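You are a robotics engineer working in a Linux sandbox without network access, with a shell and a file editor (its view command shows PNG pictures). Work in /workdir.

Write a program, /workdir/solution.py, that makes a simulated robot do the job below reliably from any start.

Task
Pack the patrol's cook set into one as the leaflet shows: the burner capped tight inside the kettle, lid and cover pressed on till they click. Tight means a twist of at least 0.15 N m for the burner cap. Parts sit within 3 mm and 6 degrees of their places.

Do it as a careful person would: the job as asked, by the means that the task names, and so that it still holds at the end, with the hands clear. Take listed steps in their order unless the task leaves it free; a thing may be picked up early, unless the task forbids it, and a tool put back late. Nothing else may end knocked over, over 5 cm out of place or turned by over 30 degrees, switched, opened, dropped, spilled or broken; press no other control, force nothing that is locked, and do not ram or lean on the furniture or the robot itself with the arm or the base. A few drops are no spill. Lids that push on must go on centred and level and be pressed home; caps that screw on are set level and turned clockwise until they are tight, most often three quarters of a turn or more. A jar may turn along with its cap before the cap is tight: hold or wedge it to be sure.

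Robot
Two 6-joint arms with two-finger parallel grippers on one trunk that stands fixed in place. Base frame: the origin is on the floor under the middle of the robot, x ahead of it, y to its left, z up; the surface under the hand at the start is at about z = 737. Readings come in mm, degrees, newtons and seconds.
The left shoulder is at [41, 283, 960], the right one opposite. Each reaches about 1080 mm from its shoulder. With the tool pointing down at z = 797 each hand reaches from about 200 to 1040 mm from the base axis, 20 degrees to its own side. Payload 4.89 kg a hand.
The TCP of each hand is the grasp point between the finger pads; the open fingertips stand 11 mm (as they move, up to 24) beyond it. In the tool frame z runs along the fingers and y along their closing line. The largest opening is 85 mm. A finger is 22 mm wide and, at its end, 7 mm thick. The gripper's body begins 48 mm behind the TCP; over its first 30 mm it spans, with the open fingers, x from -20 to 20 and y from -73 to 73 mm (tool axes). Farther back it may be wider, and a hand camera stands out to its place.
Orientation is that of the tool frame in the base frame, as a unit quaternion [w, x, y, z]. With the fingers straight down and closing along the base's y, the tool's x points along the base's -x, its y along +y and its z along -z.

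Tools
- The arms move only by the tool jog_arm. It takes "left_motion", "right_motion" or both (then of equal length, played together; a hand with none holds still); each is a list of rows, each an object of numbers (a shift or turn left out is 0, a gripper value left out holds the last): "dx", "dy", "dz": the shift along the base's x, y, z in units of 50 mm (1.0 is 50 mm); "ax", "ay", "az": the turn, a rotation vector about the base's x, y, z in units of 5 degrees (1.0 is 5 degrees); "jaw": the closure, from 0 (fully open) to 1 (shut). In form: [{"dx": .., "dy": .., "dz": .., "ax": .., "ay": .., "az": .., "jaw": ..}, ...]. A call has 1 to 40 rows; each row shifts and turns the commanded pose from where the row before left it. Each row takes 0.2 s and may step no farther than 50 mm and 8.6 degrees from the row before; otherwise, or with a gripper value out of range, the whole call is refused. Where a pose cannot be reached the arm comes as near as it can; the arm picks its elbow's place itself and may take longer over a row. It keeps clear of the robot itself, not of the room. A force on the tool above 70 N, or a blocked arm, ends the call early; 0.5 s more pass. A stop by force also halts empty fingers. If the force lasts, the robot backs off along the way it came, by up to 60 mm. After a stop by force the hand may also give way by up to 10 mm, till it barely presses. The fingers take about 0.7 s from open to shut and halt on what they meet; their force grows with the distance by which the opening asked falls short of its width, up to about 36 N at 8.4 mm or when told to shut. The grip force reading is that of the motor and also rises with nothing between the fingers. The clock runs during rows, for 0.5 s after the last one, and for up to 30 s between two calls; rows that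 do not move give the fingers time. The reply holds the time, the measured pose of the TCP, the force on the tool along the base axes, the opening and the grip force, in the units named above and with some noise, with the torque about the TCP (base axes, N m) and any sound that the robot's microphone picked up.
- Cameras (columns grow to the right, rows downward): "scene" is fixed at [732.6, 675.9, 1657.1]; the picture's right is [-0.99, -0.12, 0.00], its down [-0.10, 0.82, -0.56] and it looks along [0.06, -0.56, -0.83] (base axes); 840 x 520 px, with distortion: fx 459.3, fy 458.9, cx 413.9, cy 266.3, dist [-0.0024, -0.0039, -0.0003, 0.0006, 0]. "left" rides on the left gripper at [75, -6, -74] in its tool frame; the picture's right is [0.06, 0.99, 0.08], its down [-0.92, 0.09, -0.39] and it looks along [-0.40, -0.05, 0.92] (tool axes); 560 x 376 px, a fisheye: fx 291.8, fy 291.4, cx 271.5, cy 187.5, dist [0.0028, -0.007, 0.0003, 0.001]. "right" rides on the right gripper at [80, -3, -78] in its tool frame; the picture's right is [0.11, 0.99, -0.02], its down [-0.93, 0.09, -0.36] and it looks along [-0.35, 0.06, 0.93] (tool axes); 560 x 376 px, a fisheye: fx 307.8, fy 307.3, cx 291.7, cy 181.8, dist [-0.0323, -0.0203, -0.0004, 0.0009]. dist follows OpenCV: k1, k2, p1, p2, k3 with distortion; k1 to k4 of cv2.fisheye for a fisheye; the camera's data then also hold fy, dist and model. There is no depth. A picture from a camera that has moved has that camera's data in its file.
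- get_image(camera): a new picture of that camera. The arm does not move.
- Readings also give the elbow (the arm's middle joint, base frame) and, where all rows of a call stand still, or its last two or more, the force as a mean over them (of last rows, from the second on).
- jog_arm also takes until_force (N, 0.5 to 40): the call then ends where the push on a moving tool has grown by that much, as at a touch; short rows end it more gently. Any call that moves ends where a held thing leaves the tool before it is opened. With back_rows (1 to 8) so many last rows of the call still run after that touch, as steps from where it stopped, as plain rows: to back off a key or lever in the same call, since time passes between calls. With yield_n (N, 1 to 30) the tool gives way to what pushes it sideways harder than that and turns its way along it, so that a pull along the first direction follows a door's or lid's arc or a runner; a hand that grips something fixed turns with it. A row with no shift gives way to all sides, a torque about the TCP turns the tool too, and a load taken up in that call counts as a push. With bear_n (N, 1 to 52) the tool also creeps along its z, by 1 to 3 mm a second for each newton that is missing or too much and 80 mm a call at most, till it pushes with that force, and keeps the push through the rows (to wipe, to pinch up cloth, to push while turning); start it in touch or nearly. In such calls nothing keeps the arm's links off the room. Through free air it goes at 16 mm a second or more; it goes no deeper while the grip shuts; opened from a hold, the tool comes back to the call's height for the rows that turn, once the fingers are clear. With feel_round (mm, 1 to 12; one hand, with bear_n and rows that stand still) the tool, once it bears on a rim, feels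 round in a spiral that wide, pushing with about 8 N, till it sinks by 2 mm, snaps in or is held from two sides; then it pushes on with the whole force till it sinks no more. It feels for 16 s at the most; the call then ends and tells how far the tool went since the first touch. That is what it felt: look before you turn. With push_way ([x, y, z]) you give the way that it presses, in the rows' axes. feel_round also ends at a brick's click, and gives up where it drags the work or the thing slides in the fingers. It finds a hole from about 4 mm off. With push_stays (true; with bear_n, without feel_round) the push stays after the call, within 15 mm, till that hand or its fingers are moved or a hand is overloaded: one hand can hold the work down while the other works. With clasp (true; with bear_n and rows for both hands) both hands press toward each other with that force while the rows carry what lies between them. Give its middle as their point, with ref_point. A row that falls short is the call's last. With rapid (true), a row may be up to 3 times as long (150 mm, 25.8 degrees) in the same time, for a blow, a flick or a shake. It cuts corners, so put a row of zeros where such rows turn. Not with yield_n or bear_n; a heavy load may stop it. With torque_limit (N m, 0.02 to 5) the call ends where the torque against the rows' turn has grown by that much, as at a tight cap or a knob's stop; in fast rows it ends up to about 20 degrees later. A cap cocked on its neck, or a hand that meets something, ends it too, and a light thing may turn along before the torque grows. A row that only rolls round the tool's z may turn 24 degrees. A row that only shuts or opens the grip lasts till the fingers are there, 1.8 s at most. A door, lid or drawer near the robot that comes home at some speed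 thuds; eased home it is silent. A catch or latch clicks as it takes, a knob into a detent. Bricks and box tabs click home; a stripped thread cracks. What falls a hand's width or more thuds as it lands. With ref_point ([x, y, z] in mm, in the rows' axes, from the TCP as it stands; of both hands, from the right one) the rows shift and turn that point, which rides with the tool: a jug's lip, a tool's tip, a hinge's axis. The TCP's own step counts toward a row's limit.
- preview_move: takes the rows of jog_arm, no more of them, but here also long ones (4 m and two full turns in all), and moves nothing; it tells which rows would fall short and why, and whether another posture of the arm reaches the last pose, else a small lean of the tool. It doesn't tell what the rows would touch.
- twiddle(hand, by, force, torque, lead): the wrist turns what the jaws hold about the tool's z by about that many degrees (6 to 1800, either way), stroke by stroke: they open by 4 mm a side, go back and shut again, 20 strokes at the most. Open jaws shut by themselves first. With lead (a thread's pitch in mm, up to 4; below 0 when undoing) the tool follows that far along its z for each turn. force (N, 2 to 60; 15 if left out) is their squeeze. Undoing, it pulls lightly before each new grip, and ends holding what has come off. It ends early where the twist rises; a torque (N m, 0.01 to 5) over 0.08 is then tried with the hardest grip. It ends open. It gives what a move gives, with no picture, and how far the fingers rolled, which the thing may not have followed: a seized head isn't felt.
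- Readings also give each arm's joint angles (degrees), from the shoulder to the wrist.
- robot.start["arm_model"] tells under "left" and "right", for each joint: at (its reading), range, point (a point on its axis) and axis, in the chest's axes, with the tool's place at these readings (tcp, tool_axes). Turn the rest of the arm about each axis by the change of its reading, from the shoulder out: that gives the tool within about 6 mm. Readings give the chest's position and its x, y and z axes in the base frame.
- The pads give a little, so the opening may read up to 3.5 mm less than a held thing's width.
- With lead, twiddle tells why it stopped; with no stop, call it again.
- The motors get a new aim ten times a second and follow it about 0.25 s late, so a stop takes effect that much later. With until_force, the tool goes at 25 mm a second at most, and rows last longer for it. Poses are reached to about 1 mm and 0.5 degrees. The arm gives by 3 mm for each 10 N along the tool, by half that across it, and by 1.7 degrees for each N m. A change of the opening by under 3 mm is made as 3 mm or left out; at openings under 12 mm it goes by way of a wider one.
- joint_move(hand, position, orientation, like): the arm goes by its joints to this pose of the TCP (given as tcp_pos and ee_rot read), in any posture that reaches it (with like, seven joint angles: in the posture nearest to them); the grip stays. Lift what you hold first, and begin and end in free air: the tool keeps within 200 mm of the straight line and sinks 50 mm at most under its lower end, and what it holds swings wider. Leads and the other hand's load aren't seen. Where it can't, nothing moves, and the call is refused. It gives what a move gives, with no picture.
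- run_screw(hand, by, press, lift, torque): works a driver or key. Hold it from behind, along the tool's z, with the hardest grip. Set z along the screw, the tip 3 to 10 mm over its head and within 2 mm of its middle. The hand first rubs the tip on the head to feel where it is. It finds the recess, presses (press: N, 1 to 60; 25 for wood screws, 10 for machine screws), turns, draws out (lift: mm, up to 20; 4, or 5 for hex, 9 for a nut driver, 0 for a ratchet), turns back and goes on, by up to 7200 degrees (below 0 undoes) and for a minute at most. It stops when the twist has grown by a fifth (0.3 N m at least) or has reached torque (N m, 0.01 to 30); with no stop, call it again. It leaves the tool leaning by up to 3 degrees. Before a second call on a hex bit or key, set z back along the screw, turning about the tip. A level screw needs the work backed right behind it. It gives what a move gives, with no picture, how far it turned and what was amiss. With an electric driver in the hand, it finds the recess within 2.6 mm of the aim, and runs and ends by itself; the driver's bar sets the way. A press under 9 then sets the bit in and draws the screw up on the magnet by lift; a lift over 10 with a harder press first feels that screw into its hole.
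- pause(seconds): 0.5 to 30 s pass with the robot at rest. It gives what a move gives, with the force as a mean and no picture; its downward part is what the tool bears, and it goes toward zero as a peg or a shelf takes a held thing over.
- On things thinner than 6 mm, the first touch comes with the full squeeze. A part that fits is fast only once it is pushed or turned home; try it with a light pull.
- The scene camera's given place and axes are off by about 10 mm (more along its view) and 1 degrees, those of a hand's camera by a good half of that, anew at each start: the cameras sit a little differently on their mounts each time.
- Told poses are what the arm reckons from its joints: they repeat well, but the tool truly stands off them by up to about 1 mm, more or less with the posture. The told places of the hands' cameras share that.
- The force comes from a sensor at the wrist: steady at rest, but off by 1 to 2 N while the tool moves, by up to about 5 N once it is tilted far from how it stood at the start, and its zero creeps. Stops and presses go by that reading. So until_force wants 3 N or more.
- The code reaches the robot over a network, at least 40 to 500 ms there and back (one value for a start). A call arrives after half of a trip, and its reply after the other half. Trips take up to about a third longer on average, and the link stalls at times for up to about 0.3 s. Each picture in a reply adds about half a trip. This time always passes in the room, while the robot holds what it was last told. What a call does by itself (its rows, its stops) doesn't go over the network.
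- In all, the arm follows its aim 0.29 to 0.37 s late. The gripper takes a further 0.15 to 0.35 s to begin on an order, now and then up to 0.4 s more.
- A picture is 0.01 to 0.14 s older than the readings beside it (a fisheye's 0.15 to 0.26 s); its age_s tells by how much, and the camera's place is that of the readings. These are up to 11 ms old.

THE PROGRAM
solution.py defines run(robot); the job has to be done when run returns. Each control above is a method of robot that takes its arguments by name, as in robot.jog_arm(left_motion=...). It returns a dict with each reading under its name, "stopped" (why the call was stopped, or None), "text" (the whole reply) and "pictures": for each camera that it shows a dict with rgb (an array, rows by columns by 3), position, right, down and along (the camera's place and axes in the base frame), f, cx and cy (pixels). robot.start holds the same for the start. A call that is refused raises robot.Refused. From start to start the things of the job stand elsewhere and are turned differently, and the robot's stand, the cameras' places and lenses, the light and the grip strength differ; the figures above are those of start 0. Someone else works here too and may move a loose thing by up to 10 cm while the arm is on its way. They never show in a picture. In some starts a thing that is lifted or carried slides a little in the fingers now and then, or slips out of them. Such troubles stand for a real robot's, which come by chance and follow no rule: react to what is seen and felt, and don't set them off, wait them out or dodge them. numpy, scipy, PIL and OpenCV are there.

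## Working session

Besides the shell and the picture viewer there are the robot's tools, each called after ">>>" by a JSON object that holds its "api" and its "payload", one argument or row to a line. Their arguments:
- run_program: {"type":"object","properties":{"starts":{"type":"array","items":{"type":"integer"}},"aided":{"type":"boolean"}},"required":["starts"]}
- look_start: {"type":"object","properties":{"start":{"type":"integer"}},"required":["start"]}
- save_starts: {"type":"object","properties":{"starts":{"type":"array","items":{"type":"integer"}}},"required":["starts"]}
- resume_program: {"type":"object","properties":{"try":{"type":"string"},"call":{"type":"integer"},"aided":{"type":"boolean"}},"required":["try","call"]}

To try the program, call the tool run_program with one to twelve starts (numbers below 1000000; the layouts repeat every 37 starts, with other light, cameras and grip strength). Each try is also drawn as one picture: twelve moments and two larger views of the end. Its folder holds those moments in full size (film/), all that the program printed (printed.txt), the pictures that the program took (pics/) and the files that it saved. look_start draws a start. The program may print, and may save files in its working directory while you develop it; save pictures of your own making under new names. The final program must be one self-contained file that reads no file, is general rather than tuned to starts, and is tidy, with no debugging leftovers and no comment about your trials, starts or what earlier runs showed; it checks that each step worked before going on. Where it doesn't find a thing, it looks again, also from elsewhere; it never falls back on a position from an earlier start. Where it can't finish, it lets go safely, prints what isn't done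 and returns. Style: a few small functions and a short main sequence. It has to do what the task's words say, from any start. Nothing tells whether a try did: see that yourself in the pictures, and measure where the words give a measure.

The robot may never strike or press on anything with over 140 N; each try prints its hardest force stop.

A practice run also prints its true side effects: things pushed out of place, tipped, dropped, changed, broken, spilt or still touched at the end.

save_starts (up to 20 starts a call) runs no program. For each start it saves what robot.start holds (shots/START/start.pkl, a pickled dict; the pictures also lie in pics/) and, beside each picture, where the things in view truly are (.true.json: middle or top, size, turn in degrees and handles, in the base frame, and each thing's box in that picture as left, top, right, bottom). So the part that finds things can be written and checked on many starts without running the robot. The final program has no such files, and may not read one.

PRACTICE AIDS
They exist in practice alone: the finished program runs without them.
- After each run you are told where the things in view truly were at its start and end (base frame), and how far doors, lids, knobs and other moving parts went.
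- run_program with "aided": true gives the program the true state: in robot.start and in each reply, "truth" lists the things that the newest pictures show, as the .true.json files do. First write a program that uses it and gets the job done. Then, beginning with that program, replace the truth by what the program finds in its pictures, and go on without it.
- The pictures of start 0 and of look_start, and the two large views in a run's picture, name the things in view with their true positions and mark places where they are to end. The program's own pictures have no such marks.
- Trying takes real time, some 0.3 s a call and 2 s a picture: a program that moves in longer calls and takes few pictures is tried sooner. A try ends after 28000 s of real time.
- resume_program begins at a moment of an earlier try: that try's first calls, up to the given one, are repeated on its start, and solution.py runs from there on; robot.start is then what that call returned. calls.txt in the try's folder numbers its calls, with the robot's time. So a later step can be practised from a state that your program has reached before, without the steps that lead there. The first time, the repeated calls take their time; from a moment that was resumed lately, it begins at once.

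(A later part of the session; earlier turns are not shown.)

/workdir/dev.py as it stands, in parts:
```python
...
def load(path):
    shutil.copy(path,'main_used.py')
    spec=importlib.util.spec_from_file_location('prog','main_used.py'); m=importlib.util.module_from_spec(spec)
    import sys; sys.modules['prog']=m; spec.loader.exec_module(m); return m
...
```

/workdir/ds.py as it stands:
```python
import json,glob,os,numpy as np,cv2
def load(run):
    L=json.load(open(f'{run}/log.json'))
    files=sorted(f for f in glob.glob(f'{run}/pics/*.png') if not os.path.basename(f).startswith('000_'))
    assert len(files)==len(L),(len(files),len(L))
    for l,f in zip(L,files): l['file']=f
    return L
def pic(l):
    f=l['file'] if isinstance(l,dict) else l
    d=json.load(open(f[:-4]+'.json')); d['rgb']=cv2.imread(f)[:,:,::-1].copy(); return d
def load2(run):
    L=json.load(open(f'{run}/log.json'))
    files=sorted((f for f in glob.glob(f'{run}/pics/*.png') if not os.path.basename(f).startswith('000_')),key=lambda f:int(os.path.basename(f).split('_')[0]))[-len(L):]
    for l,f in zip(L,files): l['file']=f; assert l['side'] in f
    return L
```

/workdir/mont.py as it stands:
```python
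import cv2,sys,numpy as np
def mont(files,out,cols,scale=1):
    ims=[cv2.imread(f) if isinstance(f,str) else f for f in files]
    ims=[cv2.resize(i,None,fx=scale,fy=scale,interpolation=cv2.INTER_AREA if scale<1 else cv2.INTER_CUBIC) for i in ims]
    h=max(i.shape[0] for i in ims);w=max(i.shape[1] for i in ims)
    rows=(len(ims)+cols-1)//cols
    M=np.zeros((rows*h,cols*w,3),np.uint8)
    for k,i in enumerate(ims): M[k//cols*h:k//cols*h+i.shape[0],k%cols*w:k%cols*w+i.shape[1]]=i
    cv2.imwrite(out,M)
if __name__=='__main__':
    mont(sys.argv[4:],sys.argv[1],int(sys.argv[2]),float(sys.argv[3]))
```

```bash
cd /workdir && sed -n 420,790p solution.py
```

```text
        return np.array([[*part.foot[:2], part.radius, part.foot[2] + part.height]
                         for part in self.parts.values() if part not in but])

    def room(self, points, but=()):
        """Distance from each point to each part."""
        others = self.standing(but)
        return apart(points[..., None, :], others) - others[:, 2]

    def nested(self, part):
        """Whether the part has been set into the stand."""
        return part.foot[2] > self.z + 1

    def note(self, part, place):
        """Takes down a part's new place; what is packed in it has moved along."""
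        shift = np.r_[place - part.foot[:2], 0]
        for each in self.stack[self.stack.index(part):] if part in self.stack else [part]:
            each.foot = each.foot + shift

    def visible(self, part):
        """A copy of the part with those of its edges that show."""
        return replace(part, rings=part.rims if part in self.stack[:-1] else part.rings)

    def nearest_arm(self, part):
        return min(self.arms, key=lambda arm: apart(arm.base, part.foot))

    def park(self, but=None):
        for arm in self.arms:
            aside = np.array([480, 640 * arm.sign, self.z + 300, 0, 0, 0])
            if arm is not but and apart(arm.pose, aside) > 20:
                arm.travel(aside, self.z + 150, step=45)

    def go(self, arm, pose, gap=85):
        """Takes the empty hand to a pose, over the parts and with the other hand out of its way."""
        self.park(but=arm)
        self.working = arm
        arm.travel(pose, max(self.z + 105, self.standing()[:, 3].max() + 35), gap=gap)

    def overviews(self, yaw):
        """Views from high up that cover the table."""
        for arm in self.arms:
            for x, y, lean in ((560, 150, 0), (700, 120, 0), (860, 180, -15),
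                               (860, 480, -15), (660, 500, 0), (500, 450, 0)):
                self.go(arm, np.array([x + 10 * arm.sign, y * arm.sign, self.z + 345, yaw * arm.sign, lean, 0]))
                yield arm.look()

    def find(self, views, parts, slack=1):
        """Places the parts where the views show them best; returns those that they don't show."""
        scores = {part: match(views, part, self.GRID, slack) for part in parts}
        while scores:
            best = max(scores, key=lambda part: scores[part].max())
            if scores[best].max() < SEEN:
                break
            self.note(best, self.GRID.reshape(-1, 2)[scores.pop(best).argmax()])
            for part, score in scores.items():
                score[apart(self.GRID, best.foot) < best.radius + part.radius - 10] = 0
        return list(scores)

    def calibrate(self, views, parts, z_spread, blurs):
        """Fits the cameras' mounts, the table's height, the set's size and the parts' places."""
        rings = [ring for part in parts for ring in part.rims]
        owners = [index for index, part in enumerate(parts) for _ in part.rims]
        points, (left, right) = outline(rings), (arm.camera_error for arm in self.arms)

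        def feet(values):
            return np.c_[values[14:].reshape(-1, 2), np.full(len(parts), values[12])]

        def pixels_of(view, values):
            return view.project(points * values[13] + feet(values)[owners, None],
                                values[:6] if view.error is left else values[6:12])

        guess = np.r_[left, right, self.z, 1, np.ravel([part.foot[:2] for part in parts])]
        spread = [1, 1, 1, 6, 6, 6] * 2 + [z_spread, .03] + [10, 10] * len(parts)
        values = fit(views, rings, pixels_of, guess, spread, blurs)
        left[:], right[:], self.z = values[:6], values[6:12], values[12]
        for part, foot in zip(parts, feet(values)):
            part.foot = foot
        for part in self.parts.values():
            part.foot[2] = self.z
            part.resize(values[13])

    def outline_areas(self, views):
        """Marks what is surely table: the parts' spread, and from there up to the near edge and the ends."""
        def votes(angle, span=200):
            before = (rims @ unit(angle)).min() + 10 - self.GRID @ unit(angle)
            return np.histogram(before, span // 5, (0, span), weights=(lines * np.exp(-2j * np.radians(angle))).real)[0]

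        def to_edge(points, angle, span=200):
            edge = (rims @ unit(angle)).min() - max(5 * votes(angle, span).argmax() - 35, 0)
            return np.vstack([points, points - np.outer(points @ unit(angle) - edge, unit(angle))])

        lines = mean_edges(views, self.GRID, self.z)
        rims = np.vstack([outline([(r, 0, 0)])[0, :, :2] + [x, y] for x, y, r, _ in self.standing()])
        ahead = max(np.arange(-40, 40, .25), key=lambda angle: votes(angle).max())
        middle = to_edge(rims, ahead)
        lines *= self.GRID @ unit(ahead) > (middle @ unit(ahead)).min()
        ends = [to_edge(middle[middle @ unit(angle) < (rims @ unit(angle)).min() + 200], angle, 300)
                for angle in (ahead - 90, ahead + 90)]
        self.areas = [ConvexHull(points).equations for points in (middle, *ends)]

    def inside(self, points):
        """How far each point lies inside what is surely table."""
        return -np.min([(points @ area[:, :2].T + area[:, 2]).max(-1) for area in self.areas], 0)

    def spots(self, radius):
        """Places where a thing of this radius stands wholly on the table."""
        points = self.GRID[::3, ::3].reshape(-1, 2)
        return points[self.inside(points) > radius - 2]

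    def touch_table(self, arm):
        spots = self.spots(30)
        cost = np.maximum(60 - self.room(spots).min(1), 0) * 20 + abs(apart(spots, arm.base) - 700)
        for _ in range(3):
            spot = spots[cost.argmin()]
            pose = np.r_[spot, self.z + fingertip(0), arm.heading(spot), 0, 0]
            self.go(arm, pose + 90 * UP, gap=0)
            if arm.feel(pose + 18 * UP, slowly=1) < 3 and arm.feel(pose - 22 * UP, slowly=40) > 3:
                return arm.pose[2] - fingertip(0)
            cost[apart(spots, spot) < 120] = np.inf
        raise Hopeless('the table top could not be felt')

    def views_around(self, arm):
        """Close views of a part from all sides, which show how the camera sits on the hand."""
        part = min(self.parts.values(), key=lambda part: abs(apart(part.foot, arm.base) - 600) - 2 * part.radius)
        for yaw in arm.heading(part.foot) + np.linspace(-150, 150, 5):
            self.go(arm, np.r_[part.foot[:2] + 25 * unit(yaw), self.z + 125, yaw, 0, 0])
            yield arm.look()

    def survey(self):
        """Finds all parts. The billies differ by size alone, so the others give the scale first."""
        parts, views = list(self.parts.values()), []
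        distinct = [self.parts[name] for name in ('stand', 'cover', 'lid', 'simmer ring', 'flame ring')]
        for yaw in (0, 40, -40):
            views += self.overviews(yaw)
            missing = self.find(views, distinct, slack=4)
            if len(missing) < 3:
                self.calibrate(views, [p for p in distinct if p not in missing], 10, (8, 8, 6, 6, 4, 4, 3, 2, 2))
                missing = self.find(views, parts)
            if not missing:
                break
        else:
            raise Hopeless('not found: ' + ', '.join(part.name for part in missing))
        self.outline_areas(views)
        heights = []
        for arm in self.arms[::-1]:
            heights.append(self.touch_table(arm))
            views += self.views_around(arm)
        self.z = np.mean(heights) if np.ptp(heights) < 3 else min(heights)
        self.calibrate(views, parts, .01, (10, 8, 6, 4, 3, 2, 2, 1.5, 1.5, 1, 1))

    def look_round(self, but=None, first_yaw=0):
        """Finds the loose parts anew, and the stand by the innermost billy in it; returns the views."""
        loose = [part for part in self.parts.values() if part not in (*self.stack, but)]
        pot = self.visible(self.stack[:4][-1])
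        for part in loose:
            part.foot[2] = self.z
        views = []
        for yaw in (first_yaw, 40):
            views += self.overviews(yaw)
            if not (missing := self.find(views, loose + [pot])):
                self.note(self.stack[0], pot.foot[:2])
                return views
        raise Hopeless('not found upright on the table: ' + ', '.join(part.name for part in missing))

    def close_view(self, arm, part):
        """A view from straight above the part, with the hand leaning so that all of it shows."""
        top = part.foot[2] + part.height
        z = max(top + 2.6 * part.radius, self.standing()[:, 3].max() + 115)
        lean = max(np.degrees(np.arctan2(part.radius + 14, z - top)) - arm.sight_behind, 0)
        turns = [[yaw, lean, 0] for yaw in arm.heading(part.foot) + arm.sign * np.arange(0, 161, 20)]
        poses = [np.r_[[*part.foot[:2], z] - attitude(turn).apply(arm.camera_place), turn] for turn in turns]
        self.go(arm, min(poses, key=lambda pose: max(arm.stretch(pose), REACH)))
        return arm.look()

    def confirm(self, arm, *parts):
        """Measures places from close above the first part; it is trouble if one has moved."""
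        view = self.close_view(arm, parts[0])
        for part in parts:
            if part in self.stack and part.tint != GREY:
                silhouette = replace(part, rings=[(*max(part.rings)[:2], -1)], tint=ANY)
                place, score = locate(view.filtered(part.tint), silhouette, 8)
            else:
                place, score = locate(view, self.visible(part), 8)
            if score < (SEEN / 2 if self.nested(part) else SEEN):
                self.look_round()
                raise Trouble(f'the {part.name} was not where it had been')
            self.note(part, place)

    def check_way(self, arm, start, end):
        """Looks down on the loose parts beside a way, and closer at those that seem to have been moved."""
        way = np.linspace(start, end, 12)
        self.go(arm, np.array([640, way[:, 1].mean(), self.z + 345, 0, 0, 0]))
        view = arm.look()
        for part in self.parts.values():
            loose = part not in self.stack and not self.nested(part)
            if loose and apart(way, part.foot).min() < part.radius + 220 and locate(view, part, 8)[1] < SEEN:
                self.confirm(self.nearest_arm(part), part)


# ---------------------------------------------------------------- handling

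def clearance(bench, grasp, foot):
    """Least distance of the open fingers, the gripper and its camera from the other parts."""
    half, tip = grasp.part.width / 2 + 8, fingertip(grasp.part.width)
    sections = [(0, 11, half + 7), (20, 12, half + 13), (38, 14, half + 17), (48, 19, half + 32),
                (62, 20, 72), (95, 38, 30), (150, 42, 30), (200, 42, 30), (260, 60, 40)]
    hull = [[x * deep, y * wide, tip - up] for up, deep, wide in sections for x in (-1, 0, 1) for y in (-1, 1)]
    hull += [[x, y, -55] for x in (65, 100) for y in (-22, 22)]
    pose, others = grasp.pose(foot), bench.standing(but=[grasp.part])
    points = (attitude(pose).apply(hull) + pose[:3])[:, None]
    others = others[apart(others, foot) > 15]
    return np.maximum(apart(points, others) - others[:, 2], points[..., 2] - others[:, 3]).min(initial=99)


def choose_grasp(bench, arms, part, depth, twist):
    """The most upright grasp that one of the arms reaches, clear of the neighbours and near this twist."""
    lifted = np.r_[part.foot[:2], bench.z + 95]
    if part.wall and bench.nested(part):
        depth -= part.drop
    for lean in (0, 10, 18, 26, 34, 42):
        grasps = [Grasp(arm, part, part.deep if lean else depth, turn, side, lean)
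                  for arm in arms for turn in range(-160, 161, 10) for side in (-1, 1)
                  if not lean or abs(turn) > 120]
        gaps = {grasp: clearance(bench, grasp, part.foot) for grasp in grasps if grasp.reaches(lifted)}
        if max(gaps.values(), default=0) > 2:
            return max((grasp for grasp in gaps if gaps[grasp] > 2),
                       key=lambda grasp: 6 * min(gaps[grasp], 14) - .5 * abs(grasp.twist - twist)
                       - .3 * max(grasp.arm.stretch(grasp.pose(lifted)), 600)
                       - 200 * (bench.nested(part) and grasp.arm is not bench.working))
    raise Trouble(f'no hand can get at the {part.name}')


def grip(bench, grasp):
    """Takes hold of the part, after a last look at whether it still stands there."""
    arm, part = grasp.arm, grasp.part
    pose = grasp.pose(part.foot)
    above = pose + (grasp.depth + 7) * UP
    bench.go(arm, above, gap=max(part.width + (4.5 if bench.nested(part) else 13), 13))
    arm.settle(above)
    if not bench.nested(part):
        place, score = locate(arm.look(), part, 12)
        if score < SEEN / 2 or apart(place, part.foot) > 3.5:
            raise Trouble('it has moved')
    if arm.feel(pose, slowly=1) > 2:
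        raise Trouble('the fingers met something')
    arm.settle(pose)
    arm.open_to(0)
    if not grasp.holds():
        raise Trouble('the fingers did not close on it')


def route(bench, grasp, start, end, margin):
    """Places for the held part's foot: low over the bare table, and round the others or else over them."""
    def heights(points):
        gaps = np.maximum(bench.room(points, but=[part]) - part.radius - margin, 0)
        tops = bench.standing(but=[part])[:, 3] - gaps * (1 - grasp.lean / 60)
        sag = .45 * part.wall
        return tops.max(-1, initial=bench.z) + margin + sag

    part, vias = grasp.part, bench.spots(grasp.part.radius)
    vias = np.vstack([start, vias[apart(vias, grasp.arm.base) < 850]])
    cost = sum(apart(vias, place) * (heights(np.linspace(vias, place, 12)).mean(0) - bench.z + 20)
               for place in (start, end))
    via = vias[cost.argmin()]
    way = np.vstack([np.linspace(a, b, int(apart(a, b) / 20) + 2) for a, b in ((start, via), (via, end))])
    return np.c_[way, maximum_filter1d(heights(way), 3)]


def carry(bench, grasp, foot, margin=15):
    """Carries the held part to where it is about to enter its place."""
    arm, start = grasp.arm, grasp.foot()
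    way = route(bench, grasp, start[:2], foot[:2], margin)
    twists = np.linspace(arm.aim[3] - arm.heading(start), grasp.twist, len(way))
    poses = [grasp._replace(twist=twist).pose(place) for twist, place in zip(twists, way)]
    if grasp.part.radius < 40:
        poses.append(grasp.pose(foot) + (margin + 4) * UP)
    arm.move(*poses, step=24)


def setting_pose(grasp, foot, misjudged):
    """The hand's pose that sets the part upright at foot, allowing for how it has slid in the fingers."""
    slide, lever = grasp.seen_slide() - misjudged, np.radians(grasp.part.radius)
    if np.linalg.norm(slide * [1, 1, 0, lever, lever]) < 1.6:
        slide *= [0, 0, 1, 0, 0]   # too small to tell from noise
    slide[2] = max(slide[2], 0)
    return grasp.pose(foot, slide)


def goes_in(grasp, pose, drop):
    """Lowers the held part to `drop` above the pose; if it lands on a rim instead, lifts it clear again."""
    arm = grasp.arm
    if not grasp.holds():
        raise Trouble('it slipped out')
    arm.settle(pose + UP * (arm.aim[2] - pose[2]))
    arm.feel(pose + (drop or -5) * UP)
    height = arm.pose[2] - pose[2] - drop
    if not -4 < height < 14:
        raise Trouble(f'it came to rest {height:.0f} mm off its height')
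    if height > 2:
        arm.move(arm.aim + 5 * UP)
    elif grasp.part.wall:
        swing = .19 * drop * grasp.side * unit(pose[3] + 90)   # a pot that is let go lands nearer the hand
        arm.settle(pose + np.r_[-swing, height + drop + .3, 0, 0, 0])
    return height <= 2


def lower(grasp, foot, misjudged, drop=0):
    """Lowers the held part to foot, feeling round in widening circles for the way in."""
    above = grasp.arm.aim
    for asides in ([(0, 0)], [(0, 0), *1.2 * unit(np.arange(0, 360, 60)).T], 2.4 * unit(np.arange(30, 360, 45)).T):
        pose = setting_pose(grasp, foot, misjudged)
        if any(goes_in(grasp, pose + np.r_[aside, 0, 0, 0, 0], drop) for aside in asides):
            return
        grasp.arm.move(above, step=10)
    raise Trouble('it would not go in')


def let_go(arm, rise):
    """Opens a little and draws the fingers off, then narrows them so that they catch nothing."""
    arm.open_to(max(arm.read('finger_gap') + 4.5, 13))
    arm.play([arm.aim + rise * UP], step=4)
    if arm.read('finger_gap') > 45:
        arm.open_to(40)


def transfer(bench, grasp, foot, drop=0):
    """Picks the part up and sets it down at foot; if that fails, leaves it ready for another try."""
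    arm, part = grasp.arm, grasp.part
    lifted = np.r_[foot[:2], bench.z + 95]
    turned = [grasp._replace(twist=twist) for twist in range(-160, 161, 10)]
    placing = min(turned, key=lambda other: abs(other.twist - grasp.twist) + .5 * abs(other.twist)
                  - 1e4 * other.reaches(lifted) - 40 * min(clearance(bench, other, foot), 8))
    if not placing.reaches(lifted):
        raise Trouble('its place is out of reach')
    grip(bench, grasp)
    misjudged = grasp.seen_slide()
    try:
        carry(bench, placing, foot)
        lower(placing, foot, misjudged, drop)
        part.foot = foot
    except Trouble:
        arm.open_to(0)
        if grasp.holds():
            carry(bench, grasp, part.foot, margin=35)
            arm.feel(setting_pose(grasp, part.foot, misjudged) - 5 * UP)
        elif apart(arm.pose, placing.pose(foot)) < 15:
            part.foot = foot
        elif part.name in SMOOTH_TOP:
            set_upright(bench, part)
        raise
    let_go(arm, grasp.depth + 3)


def nudge(bench, grasp, shift):
    """Lifts a packed part just clear and sets it down shifted."""
    rise = .7 if grasp.part.wall else 3
    grip(bench, grasp)
    for change in ([0, 0, rise], [*shift, rise], [*shift, .7]):
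        grasp.arm.settle(grasp.pose(grasp.part.foot + change))
    let_go(grasp.arm, grasp.depth + 3)
    bench.note(grasp.part, grasp.part.foot[:2] + shift)


def persist(bench, part, step):
    """Repeats step(twist), with the hand turned otherwise each time, till it reports success."""
    for twist in (0, 40, -40, 80, -80, 20, -20, 60, -60, 0):
        try:
            if step(twist):
                return
        except Trouble as trouble:
            print(f'{part.name}: {trouble}; trying again')
            let_go(bench.working, 22)
```

```bash
cd /workdir && sed -n 790,1090p solution.py
```

```text
            let_go(bench.working, 22)
    raise Hopeless(f'the {part.name} would not go to its place')


def free_spot(bench, part, arm, keep_clear):
    """A roomy place near the part that this arm reaches, off the place meant for the stand; else None."""
    spots = bench.spots(max(part.radius, 45))
    gap = np.minimum(bench.room(spots, but=[part]).min(1), apart(spots, keep_clear) - 85) - part.radius
    usable = (gap > 10) & (abs(apart(spots, arm.base) - 650) < 205 + part.wall / 2)
    cost = apart(spots, part.foot) + 8 * np.maximum(45 - gap, 0)
    return np.r_[spots[usable][cost[usable].argmin()], bench.z] if usable.any() else None


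def relocate(bench, part, twist, spot_for):
    """Moves a part across the table, to spot_for(arm), with an arm for which there is such a place."""
    arms = [arm for arm in bench.arms if spot_for(arm) is not None]
    if not arms:
        raise Hopeless(f'there is no room to set the {part.name} down')
    grasp = choose_grasp(bench, arms, part, part.deep, twist)
    spot = spot_for(grasp.arm)
    bench.check_way(grasp.arm, part.foot, spot)
    bench.confirm(grasp.arm, part)
    transfer(bench, grasp, spot)


def work_place(bench):
    """A place for the stand that both hands reach, and the parts that stand in its way there."""
    stand, *others = bench.parts.values()
    spots = np.vstack([stand.foot[:2], bench.spots(stand.radius)])
    gaps = bench.room(spots, but=[stand]) - stand.radius
    far = np.max([apart(spots, arm.base) for arm in bench.arms], 0)
    cost = ((gaps < 12) @ [100 + part.radius for part in others] + 1.5 * np.clip(35 - gaps, 0, 23).sum(1)
            + np.maximum(far - 820, 0) + 50 * np.maximum(far - 865, 0) + .1 * apart(spots, stand.foot))
    cost[1:] += 60
    return np.r_[spots[cost.argmin()], bench.z], np.array(others)[gaps[cost.argmin()] < 12]


def bring_stand_near(bench):
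    """Clears the work place and sets the stand there."""
    def step(twist):
        spot, in_the_way = work_place(bench)
        for part in in_the_way:
            relocate(bench, part, twist, lambda arm: free_spot(bench, part, arm, spot))
        if apart(spot, stand.foot) > 0:
            relocate(bench, stand, twist, lambda arm: spot)
        return True

    stand = bench.parts['stand']
    persist(bench, stand, step)


# ---------------------------------------------------------------- small parts that have fallen

class Pivot(Grasp):
    """A hold on the part's very middle, about which the hand can swing."""

    def pose(self, foot):
        turn = [self.arm.heading(foot) + self.twist, self.lean, 0]
        pad = attitude(turn).apply([0, 0, fingertip(self.part.width) - self.depth])
        return np.r_[foot + [0, 0, self.part.height / 2] - pad, turn]

    def swing(self, foot, start, end):
        self.arm.move(*[self._replace(lean=lean).pose(foot) for lean in np.linspace(start, end, 7)])


def find_fallen(bench, views, part, grid):
    """Notes where the part is; returns the direction of its axis if it lies on its side, else None."""
    rim = replace(part, rings=[(.98 * part.radius, part.height, 0)])
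    toppled = [*match_lying(views, part, grid), .75 * match(views, rim, grid)] * (bench.inside(grid) > -5)
    scores = [*toppled, match(views, part, grid)] * (bench.room(grid, but=[part]).min(-1) > 5)
    if scores.max() < SEEN:
        raise Trouble('it was not seen after its fall')
    kind, row, column = np.unravel_index(scores.argmax(), scores.shape)
    bench.note(part, grid[row, column])
    return AXES[kind] if kind < len(AXES) else None


def top_is_up(view, part):
    """Tells the part's faces apart by how smooth a band inside its rim looks."""
    band = outline([(share * part.radius, part.height + 1, 0) for share in (.76, .81, .86)])
    shades = view.sample(view.project(band + part.foot)).sum(2)
    return SMOOTH_TOP[part.name] == (np.abs(np.gradient(shades)).mean() < .035 * (shades.mean() + 30))


def turning_place(bench, grasp, part):
    """The roomiest place to turn the part, and the hold there: leaning sideways keeps the wrist high."""
    def leeway(place):
        spot, turning = place
        if not (turning.reaches(spot) and 480 < apart(spot, grasp.arm.base) < 850):
            return 0
        wrist = spot[:2] + 220 * unit(turning.pose(spot)[3])
        return min(bench.room(spot, but=[part]).min() - 60, bench.inside(spot[:2]) - 60, bench.inside(wrist) + 20,
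                   *(clearance(bench, turning._replace(lean=lean), spot) for lean in (-30, 60)))

    best = max(((np.r_[spot, bench.z], grasp._replace(twist=twist, lean=60))
                for spot in bench.spots(70)[::3] for twist in (-95, 95)), key=leeway)
    if leeway(best) < 6:
        raise Hopeless(f'there is no room to turn the {part.name} over')
    return best


def choose_pivot(bench, part, axis):
    """A hold across the part; else one by its faces, which serves to get it away from a neighbour."""
    diameter = 2 * part.radius
    if axis is None:
        holds = [(replace(part, width=diameter), yaw, -30) for yaw in range(0, 360, 10)]
    else:
        across, faces = (replace(part, width=width, height=diameter) for width in (diameter, part.height))
        holds = [(across, axis + yaw, -30) for yaw in (0, 180)]
        holds += [(faces, axis + yaw, lean) for yaw in (-90, 90) for lean in (0, 25, -25)]
    grasps = [Pivot(arm, shape, 5, (yaw - arm.heading(part.foot) + 180) % 360 - 180, 0, lean)
              for shape, yaw, lean in holds for arm in bench.arms]
    gaps = {grasp: gap for grasp in grasps if abs(grasp.twist) < 165 and grasp.reaches(part.foot)
            and (gap := clearance(bench, grasp, part.foot)) > 1}
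    if not gaps:
        raise Hopeless(f'no hand can get at the fallen {part.name}')
    return max(gaps, key=lambda grasp: (grasp.part.width, min(gaps[grasp], 12),
                                        -grasp.arm.stretch(grasp.pose(part.foot))))


def tip_over(bench, part, axis):
    """Gives the part a quarter turn, or two if it stands on its head."""
    grasp = choose_pivot(bench, part, axis)
    arm, (spot, turning) = grasp.arm, turning_place(bench, grasp, part)
    bench.go(arm, grasp.pose(part.foot) + 40 * UP, gap=grasp.part.width + 16)
    arm.feel(grasp.pose(part.foot))
    for _ in range(2 if axis is None else 1):
        arm.open_to(0)
        if not grasp.holds():
            raise Trouble('the fingers did not close on it')
        carry(bench, turning._replace(lean=0), spot, margin=25)
        turning.swing(spot + [0, 0, 29], 0, 60)
        arm.feel(turning.pose(spot - [0, 0, 25]), slowly=1)
        arm.open_to(grasp.part.width + 10)
        turning.swing(turning.foot() + [0, 0, 1], 60, -30)


def set_upright(bench, part):
    """Finds a part that has fallen, and tips it over till it stands as it should."""
    def step(twist):
        find_fallen(bench, bench.look_round(but=part, first_yaw=twist / 2), part, bench.GRID)
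        view = bench.close_view(bench.nearest_arm(part), part)
        axis = find_fallen(bench, [view], part, grid_between(part.foot - 50, part.foot + 50, 1.))
        if axis is None and top_is_up(view, part):
            return True
        tip_over(bench, part, axis)

    part.foot[2] = bench.z
    persist(bench, part, step)


# ---------------------------------------------------------------- packing

def lay_fingers_on(bench, part, twist=0):
    """Sets the fingertips on the part's top; returns how far the part stands above its seat."""
    arm, gap = bench.working, part.width - 24 if part.width > 35 else 0
    bench.confirm(arm, part)
    top = bench.z + part.seat + part.height
    pose = np.r_[part.foot[:2], top + fingertip(gap), arm.heading(part.foot) + twist, 0, 0]
    bench.go(arm, pose + 14 * UP, gap)
    arm.settle(pose + 14 * UP)
    height = arm.feel(pose - 9 * UP, slowly=16) - 9
    part.foot[2] = bench.z + part.seat + height
    return height


def lift_off(arm):
    arm.push(0)
    arm.play([arm.aim + 8 * UP], step=4)


def drag(bench, shift, force):
    """Slides the topmost packed part under the fingertips; with a firm push the pots come half way along."""
    arm, part = bench.working, bench.stack[-1]
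    lay_fingers_on(bench, part)
    arm.push(arm.read('ft_force')[2] + force)
    arm.play([arm.aim + np.r_[shift, 0, 0, 0, 0]], step=1)
    lift_off(arm)
    bench.note(part, part.foot[:2] + shift)


def sits_home(bench, part):
    """Whether a part that came down by its own weight has sunk into its seat."""
    if part.wall or not bench.nested(part):
        return False
    height = lay_fingers_on(bench, part)
    lift_off(bench.working)
    return abs(height) < 2


def screw_tight(bench, cap):
    """Turns the cap clockwise under the fingertips; their push keeps the burner from turning along."""
    def resists(force, torque, angle, step):
        """One stroke; tells whether the twist grew by this torque."""
        heights.append(lay_fingers_on(bench, cap, twist=angle / 2))
        arm.push(force)
        stopped = arm.play([arm.aim - [0, 0, angle / 180, angle, 0, 0]], step, rest=0, torque_limit=torque)
        lift_off(arm)
        return 'torque' in str(stopped)

    arm, heights = bench.working, []
    for force, torque in ((52, .26), (52, .21), (58, .21), (63, .19)):
        for _ in range(3):
            if resists(force=22, torque=.07, angle=319, step=8):
                break
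        if resists(force, torque, angle=79, step=4) and heights[-1] < heights[0] - 2:
            return
    raise Hopeless('the cap would not screw down tight')


def press_home(bench, lid):
    """Presses on the knob, harder and harder, till it clicks."""
    def clicked():
        return any(sound in arm.heard for arm in bench.arms for sound in ('snap', 'click'))

    lay_fingers_on(bench, lid)
    for force in range(10, 61, 5):
        bench.working.push(force)
        if clicked():
            break
    lift_off(bench.working)
    if not clicked():
        raise Trouble('it did not click')


def pack(bench, name, fasten=None):
    """Brings the part to the middle of its host, and fastens it if it is of that kind."""
    def step(twist):
        if not sits_home(bench, part):
            grasp = choose_grasp(bench, bench.arms, part, part.depth, twist)
            if grasp.lean:
                return relocate(bench, part, twist, lambda arm: free_spot(bench, part, arm, host.foot))
            if not bench.nested(part):
                bench.check_way(grasp.arm, part.foot, host.foot)
                bench.confirm(grasp.arm, host)
            bench.confirm(grasp.arm, part)
            transfer(bench, grasp, np.r_[host.foot[:2], bench.z + part.seat], part.drop)
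            if part.drop and not part.wall:
                return sits_home(bench, part)
        if fasten:
            fasten(bench, part)
        bench.confirm(bench.working, part)
        return True

    part = bench.parts[name]
    host = bench.parts[part.host]
    for arm in bench.arms:
        arm.heard = ''
    persist(bench, part, step)
    bench.stack.append(part)


def centre(bench, name, host='stand'):
    """Checks that a packed part sits in the middle of the host, and shifts it there if it doesn't."""
    def step(twist):
        bench.confirm(bench.working, bench.parts[host], part)
        shift = (bench.parts[host].foot - part.foot)[:2]
        if np.linalg.norm(shift) < next(allowances):
            return True
        if part is not bench.stack[-1]:
            drag(bench, 1.8 * shift, force=30)
        elif host == 'kettle':
            drag(bench, shift, force=2)
        else:
            nudge(bench, choose_grasp(bench, bench.arms, part, part.depth, twist), shift)

    part, allowances = bench.parts[name], iter(np.linspace(CENTRED, 2.8, 10))
    persist(bench, part, step)


def run(robot):
    bench = Bench(robot)
    try:
        bench.survey()
        bring_stand_near(bench)
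        for name in ('large billy', 'medium billy', 'small billy', 'kettle'):
            pack(bench, name)
            centre(bench, name)
        pack(bench, 'burner')
        pack(bench, 'flame ring')
        pack(bench, 'cap', screw_tight)
        centre(bench, 'small billy')
        centre(bench, 'cap', 'kettle')
        pack(bench, 'simmer ring')
        centre(bench, 'simmer ring', 'kettle')
        pack(bench, 'lid', press_home)
        centre(bench, 'small billy')
        centre(bench, 'lid')
        pack(bench, 'cover', press_home)
    except (Trouble, Hopeless, robot.Refused) as reason:
        left = [name for name, part in bench.parts.items() if part not in bench.stack]
        print(f'Stopped: {reason}. Not packed: {", ".join(left)}.')
        let_go(bench.working, 22)
    bench.park()
```

View /workdir/runs/052_start189/film.png

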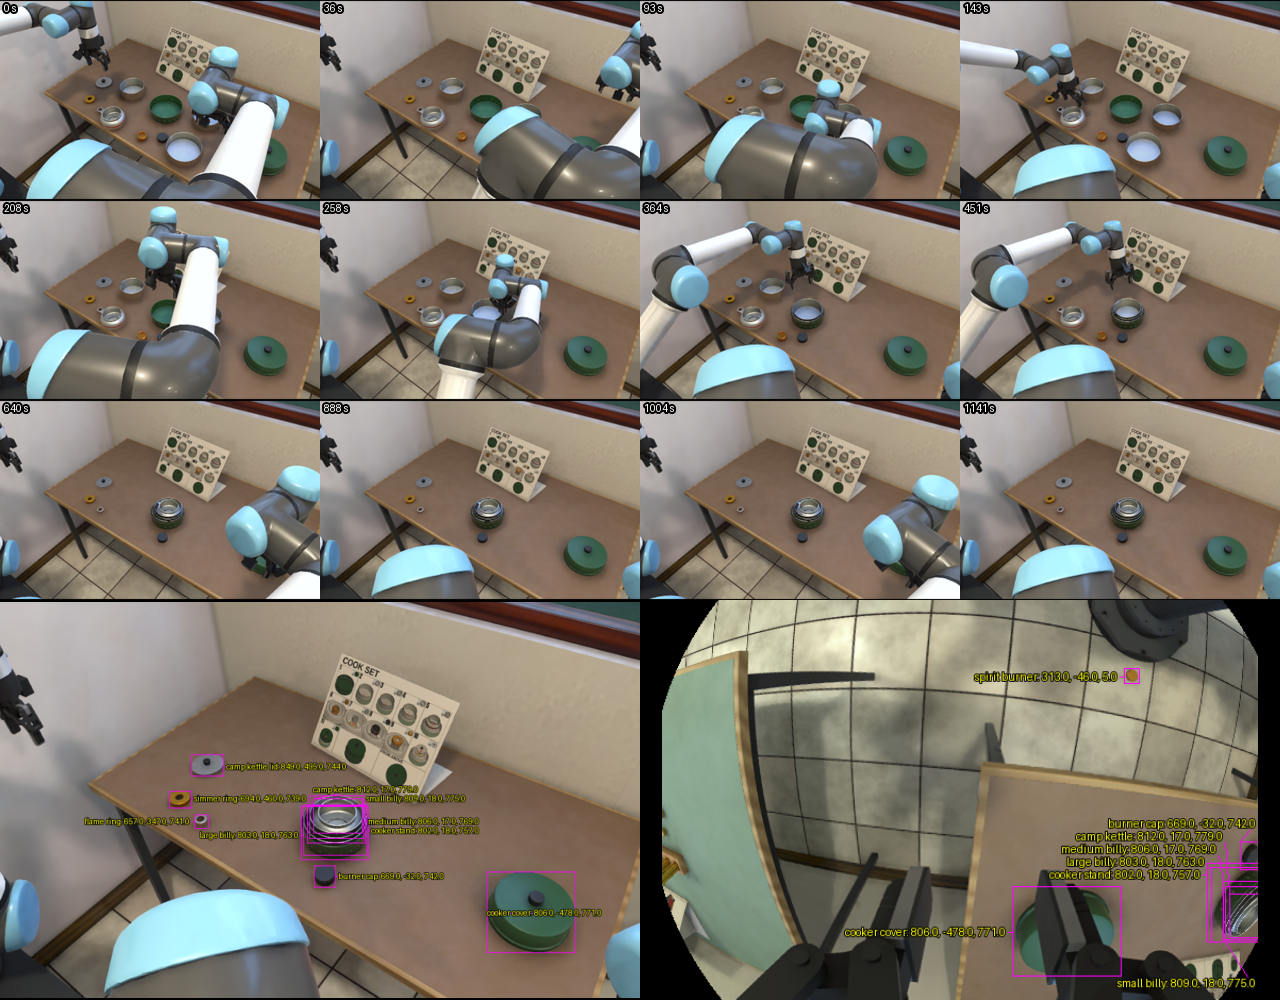

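```bash
cd /workdir && ls runs/052_start189 runs/052_start189/pics | head -250 | tr '\n' ' '; echo; cat t_when.py; sed -n 1,5p runs/052_start189/calls.txt; cat audit.py
```

```text
runs/052_start189: calls.txt film film.png pics printed.txt solution.py  runs/052_start189/pics: 000_left.json 000_left.png 000_right.json 000_right.png 000_scene.json 000_scene.png 004_left.json 004_left.png 006_left.json 006_left.png 009_left.json 009_left.png 011_left.json 011_left.png 014_left.json 014_left.png 016_left.json 016_left.png 020_right.json 020_right.png 023_right.json 023_right.png 025_right.json 025_right.png 028_right.json 028_right.png 030_right.json 030_right.png 033_right.json 033_right.png 041_right.json 041_right.png 043_right.json 043_right.png 046_right.json 046_right.png 048_right.json 048_right.png 051_right.json 051_right.png 060_left.json 060_left.png 062_left.json 062_left.png 065_left.json 065_left.png 067_left.json 067_left.png 070_left.json 070_left.png 072_left.json 072_left.png 075_left.json 075_left.png 077_left.json 077_left.png 083_left.json 083_left.png 088_left.json 088_left.png 090_left.json 090_left.png 098_right.json 098_right.png 100_right.json 100_right.png 102_right.json 102_right.png 105_right.json 105_right.png 108_right.json 108_right.png 110_right.json 110_right.png 119_right.json 119_right.png 121_right.json 121_right.png 131_right.json 131_right.png 134_right.json 134_right.png 136_right.json 136_right.png 138_right.json 138_right.png 146_right.json 146_right.png 149_right.json 149_right.png 151_right.json 151_right.png 158_right.json 158_right.png 160_right.json 160_right.png 177_right.json 177_right.png 180_left.json 180_left.png 183_left.json 183_left.png 185_left.json 185_left.png 192_left.json 192_left.png 198_left.json 198_left.png 200_left.json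 200_left.png 213_left.json 213_left.png 215_left.json 215_left.png 227_left.json 227_left.png 229_left.json 229_left.png 232_left.json 232_left.png 234_left.json 234_left.png 236_left.json 236_left.png 239_left.json 239_left.png 241_left.json 241_left.png 254_left.json 254_left.png 256_left.json 256_left.png 258_left.json 258_left.png 260_left.json 260_left.png 262_left.json 262_left.png 265_left.json 265_left.png 268_left.json 268_left.png 272_left.json 272_left.png 274_left.json 274_left.png 276_left.json 276_left.png 278_left.json 278_left.png 281_left.json 281_left.png 283_left.json 283_left.png 286_right.json 286_right.png 288_right.json 288_right.png 290_right.json 290_right.png 292_right.json 292_right.png 294_right.json 294_right.png 296_right.json 296_right.png 303_left.json 303_left.png 305_left.json 305_left.png 307_left.json 307_left.png 309_left.json 309_left.png 311_left.json 311_left.png 313_left.json 313_left.png 317_right.json 317_right.png 319_right.json 319_right.png 321_right.json 321_right.png 323_right.json 323_right.png 325_right.json 325_right.png 327_right.json 327_right.png 334_left.json 334_left.png 336_left.json 336_left.png 338_left.json 338_left.png 340_left.json 340_left.png 342_left.json 342_left.png 344_left.json 344_left.png 347_right.json 347_right.png 349_right.json 349_right.png 352_right.json 352_right.png 354_right.json 354_right.png 356_right.json 356_right.png 358_right.json 358_right.png 364_left.json 364_left.png 367_left.json 367_left.png 369_left.json 369_left.png 371_left.json 371_left.png 373_left.json 373_left.png 375_left.json 375_left.png 378_right.json 378_right.png 380_right.json 380_right.png 382_right.json 382_right.png 384_right.json 384_right.png 386_right.json 386_right.png 388_right.json 388_right.png 395_left.json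 395_left.png 397_left.json 
import sys,glob,os,json,pickle,numpy as np,cv2,main as m
from dataclasses import replace
from ds import pic
d='runs/'+sys.argv[1]
F=sorted((f for f in glob.glob(d+'/pics/*.png') if not os.path.basename(f).startswith('000_')),key=lambda f:int(os.path.basename(f).split('_')[0]))
class Rb: start=pickle.load(open('shots/0/start.pkl','rb'))
b=m.Bench(Rb); V=lambda f: m.View(pic(f),b.arms['right' in os.path.basename(f)].camera_error)
views=[V(f) for f in F[:12]]; P=b.parts; parts=list(P.values())
dis=[P[n] for n in('stand','cover','lid','simmer ring','flame ring')]
miss=b.find(views,dis,slack=4); b.calibrate(views,[p for p in dis if p not in miss],10,(8,8,6,6,4,4,3,2,2)); b.find(views,parts)
b.calibrate(views+[V(f) for f in F[12:22]],parts,10,(10,8,6,4,3,2,2,1.5,1.5,1,1))
pos=[np.array(json.load(open(f[:-4]+'.json'))['position']) for f in F]; end=pos[-1]
def loc(v,n,at,span=8):
    p=P[n]; p.foot=np.r_[at[:2],b.z+p.seat]
    if n=='stand': return m.locate(v.filtered(p.tint),replace(p,rings=[(*max(p.rings)[:2],-1)],tint=m.ANY),span)
    return m.locate(v,replace(p,rings=p.rims),span)
for f,p in zip(F,pos):
    if m.apart(p,end)<30 and 235<p[2]-b.z<275:
        v=V(f); o,s=loc(v,'stand',p,15); print(os.path.basename(f),o.round(1),round(s,2),*[f'{n[:2]}{(r[0]-o).round(1)} {r[1]:.2f}' for n in('large billy','medium billy','small billy','kettle') for r in [loc(v,n,o,4.5)] if r[1]>.15])
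1 3.4 s jog_arm
2 6.0 s jog_arm
3 6.1 s get_image
4 8.5 s jog_arm
5 8.6 s get_image
"""Measures a finished try from its saved pictures alone."""
import sys,glob,os,json,pickle,numpy as np,cv2,main as m
from dataclasses import replace
from ds import pic
from mont import mont
def audit(d):
    F=sorted((f for f in glob.glob(d+'/pics/*.png') if not os.path.basename(f).startswith('000_')),key=lambda f:int(os.path.basename(f).split('_')[0]))
    class Rb: start=pickle.load(open('shots/0/start.pkl','rb'))
    b=m.Bench(Rb); V=lambda f: m.View(pic(f),b.arms['right' in os.path.basename(f)].camera_error)
    views=[V(f) for f in F[:12]]; P=b.parts; parts=list(P.values())
    dis=[P[n] for n in('stand','cover','lid','simmer ring','flame ring')]
    miss=b.find(views,dis,slack=4); b.calibrate(views,[p for p in dis if p not in miss],10,(8,8,6,6,4,4,3,2,2)); b.find(views,parts)
    b.calibrate(views+[V(f) for f in F[12:22]],parts,10,(10,8,6,4,3,2,2,1.5,1.5,1,1))
    pos=[np.array(json.load(open(f[:-4]+'.json'))['position']) for f in F]; end=pos[-1]
    near=[f for f,p in zip(F,pos) if m.apart(p,end)<15][::-1]
    def loc(v,n,at,span=8):
        p=P[n]; p.foot=np.r_[at[:2],b.z+p.seat-(1.8 if n=='cover' else 3 if n=='cap' else 0)]
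        if n=='stand': return m.locate(v.filtered(p.tint),replace(p,rings=[(*max(p.rings)[:2],-1)],tint=m.ANY),span)
        return m.locate(v,replace(p,rings=p.rims),span)
    out=[];ims=[]; it=iter(near)
    for top,ref,names in (('cover',None,[]),('lid','stand',['large billy','small billy','lid']),('simmer ring','kettle',['simmer ring']),('cap','kettle',['cap']),('flame ring','kettle',['flame ring'])):
        for f in it:
            v=V(f); at,s=loc(v,top,v.position)
            if s>.3 and (top!='cap' or loc(v,'simmer ring',at)[1]<.25): break
        else: out.append(f'NO {top}'); break
        c=v.project(np.r_[at,b.z+60][None])[0]; ims.append(cv2.resize(cv2.getRectSubPix(cv2.imread(f),(330,330),tuple(map(float,c))),(190,190),interpolation=cv2.INTER_AREA))
        if ref:
            o=loc(v,ref,at)[0]; Q={n:loc(v,n,o,4.5)[0]-o for n in names}
            out+=[f'{n.split()[0]} {np.hypot(*q):.1f}' for n,q in Q.items()]
            if top=='lid':
                A=np.array([[0,0],*Q.values()]); out.append('|'); lid=Q['lid']
            elif top!='flame ring': out.append(f'(abs {np.hypot(*(Q[top]+lid)):.1f})')
    ims+=[np.zeros((190,190,3),np.uint8)]*(5-len(ims)); im=np.hstack(ims[::-1]); cv2.putText(im,d.split('start')[1],(3,15),0,.55,(0,0,255),2)
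    print(d[5:],f"scale {P['stand'].radius/82.8:.3f} cover-stand z should be {55*P['stand'].radius/82.8:.1f} |",*out,flush=True); return im
if __name__=='__main__':
    mont([audit(d) for d in sorted(sum((glob.glob(f'runs/{a}*') for a in sys.argv[1:]),[]))],'v/m.png',2)
```

```bash
cd /workdir && sed -n 236,290p runs/052_start189/calls.txt; cat mont.py; cat exp/hc.py; cat exp/harness.py; cat ed.py; ls exp; python3 - <<'E'
import cv2,json,numpy as np
from mont import mont
d='runs/052_start189/pics/'
ims=[]
for n in (254,256,258,260,262,265,268,272,274):
    im=cv2.imread(f'{d}{n}_left.png'); cv2.putText(im,str(n),(5,20),0,.7,(0,0,255),2); ims.append(im)
    print(n,np.round(json.load(open(f'{d}{n}_left.json'))['position']))
mont(ims,'v/a.png',3)
E
```

```text
236 526.6 s get_image
237 529.2 s jog_arm
238 529.3 s get_image
239 532.6 s jog_arm
240 532.7 s get_image
241 535.5 s jog_arm
242 535.7 s get_image
243 538.3 s jog_arm
244 538.5 s get_image
245 541.1 s jog_arm
246 545.3 s jog_arm
247 545.4 s get_image
248 547.8 s jog_arm
249 548.0 s get_image
250 550.6 s jog_arm
251 550.7 s get_image
252 554.0 s jog_arm
253 554.1 s get_image
254 556.9 s jog_arm
255 557.1 s get_image
256 559.7 s jog_arm
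257 559.8 s get_image
258 573.6 s jog_arm
259 576.0 s jog_arm
260 578.1 s jog_arm
261 580.8 s jog_arm
262 585.0 s jog_arm
263 585.1 s get_image
264 587.5 s jog_arm
265 587.6 s get_image
266 590.3 s jog_arm
267 590.4 s get_image
268 593.7 s jog_arm
269 593.8 s get_image
270 596.7 s jog_arm
271 596.8 s get_image
272 599.5 s jog_arm
273 599.6 s get_image
274 602.2 s jog_arm
275 607.2 s jog_arm
276 607.3 s get_image
277 609.8 s jog_arm
278 609.9 s get_image
279 612.5 s jog_arm
280 612.6 s get_image
281 615.9 s jog_arm
282 616.0 s get_image
283 618.9 s jog_arm
284 619.0 s get_image
285 621.6 s jog_arm
286 621.7 s get_image
287 635.0 s jog_arm
288 637.4 s jog_arm
289 639.5 s jog_arm
290 642.2 s jog_arm
import cv2,sys,numpy as np
def mont(files,out,cols,scale=1):
    ims=[cv2.imread(f) if isinstance(f,str) else f for f in files]
    ims=[cv2.resize(i,None,fx=scale,fy=scale,interpolation=cv2.INTER_AREA if scale<1 else cv2.INTER_CUBIC) for i in ims]
    h=max(i.shape[0] for i in ims);w=max(i.shape[1] for i in ims)
    rows=(len(ims)+cols-1)//cols
    M=np.zeros((rows*h,cols*w,3),np.uint8)
    for k,i in enumerate(ims): M[k//cols*h:k//cols*h+i.shape[0],k%cols*w:k%cols*w+i.shape[1]]=i
    cv2.imwrite(out,M)
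if __name__=='__main__':
    mont(sys.argv[4:],sys.argv[1],int(sys.argv[2]),float(sys.argv[3]))
import sys
sys.path.insert(0,'/workdir')
import dev
def run(robot): dev.run(robot,'/workdir/cand.py')
import sys
sys.path.insert(0,'/workdir')
import dev
def run(robot): dev.run(robot)
class Ed:
    def __init__(s,f='/workdir/main.py'): s.f=f; s.s=open(f).read()
    def sub(s,a,b,new):
        i=s.s.index(a); j=s.s.index(b,i); s.s=s.s[:i]+new+s.s[j:]
    def rep(s,a,b):
        assert s.s.count(a)==1,(a,s.s.count(a)); s.s=s.s.replace(a,b)
    def save(s): open(s.f,'w').write(s.s)
__pycache__
a1.py
area_113.npz
area_114.npz
area_115.npz
area_116.npz
area_117.npz
area_118.npz
area_119.npz
area_120.npz
area_121.npz
area_122.npz
area_123.npz
area_124.npz
area_125.npz
area_126.npz
area_127.npz
area_128.npz
area_129.npz
area_130.npz
area_131.npz
area_132.npz
area_133.npz
area_134.npz
area_135.npz
area_136.npz
area_137.npz
area_138.npz
area_139.npz
area_140.npz
area_141.npz
area_142.npz
area_143.npz
area_144.npz
area_145.npz
area_146.npz
area_147.npz
area_149.npz
cfg.json
e1.py
e2.py
e3.py
e4.py
e5.py
e6.py
harness.py
hc.py
lib.py
main_v1.py
main_v2.py
main_v3.py
main_v4.py
main_v5.py
main_v6.py
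main_v7.py
main_v8.py
nl.py
r167.py
sq.py
st.py
tp.py
which.json
254 [803.  18. 969.]
256 [ 802.   20. 1004.]
258 [ 563.   40. 1157.]
260 [803.  19. 970.]
262 [625.  54. 926.]
265 [554.  86. 866.]
268 [553.  86. 852.]
272 [ 492.  153. 1157.]
274 [ 633.  123. 1156.]
```

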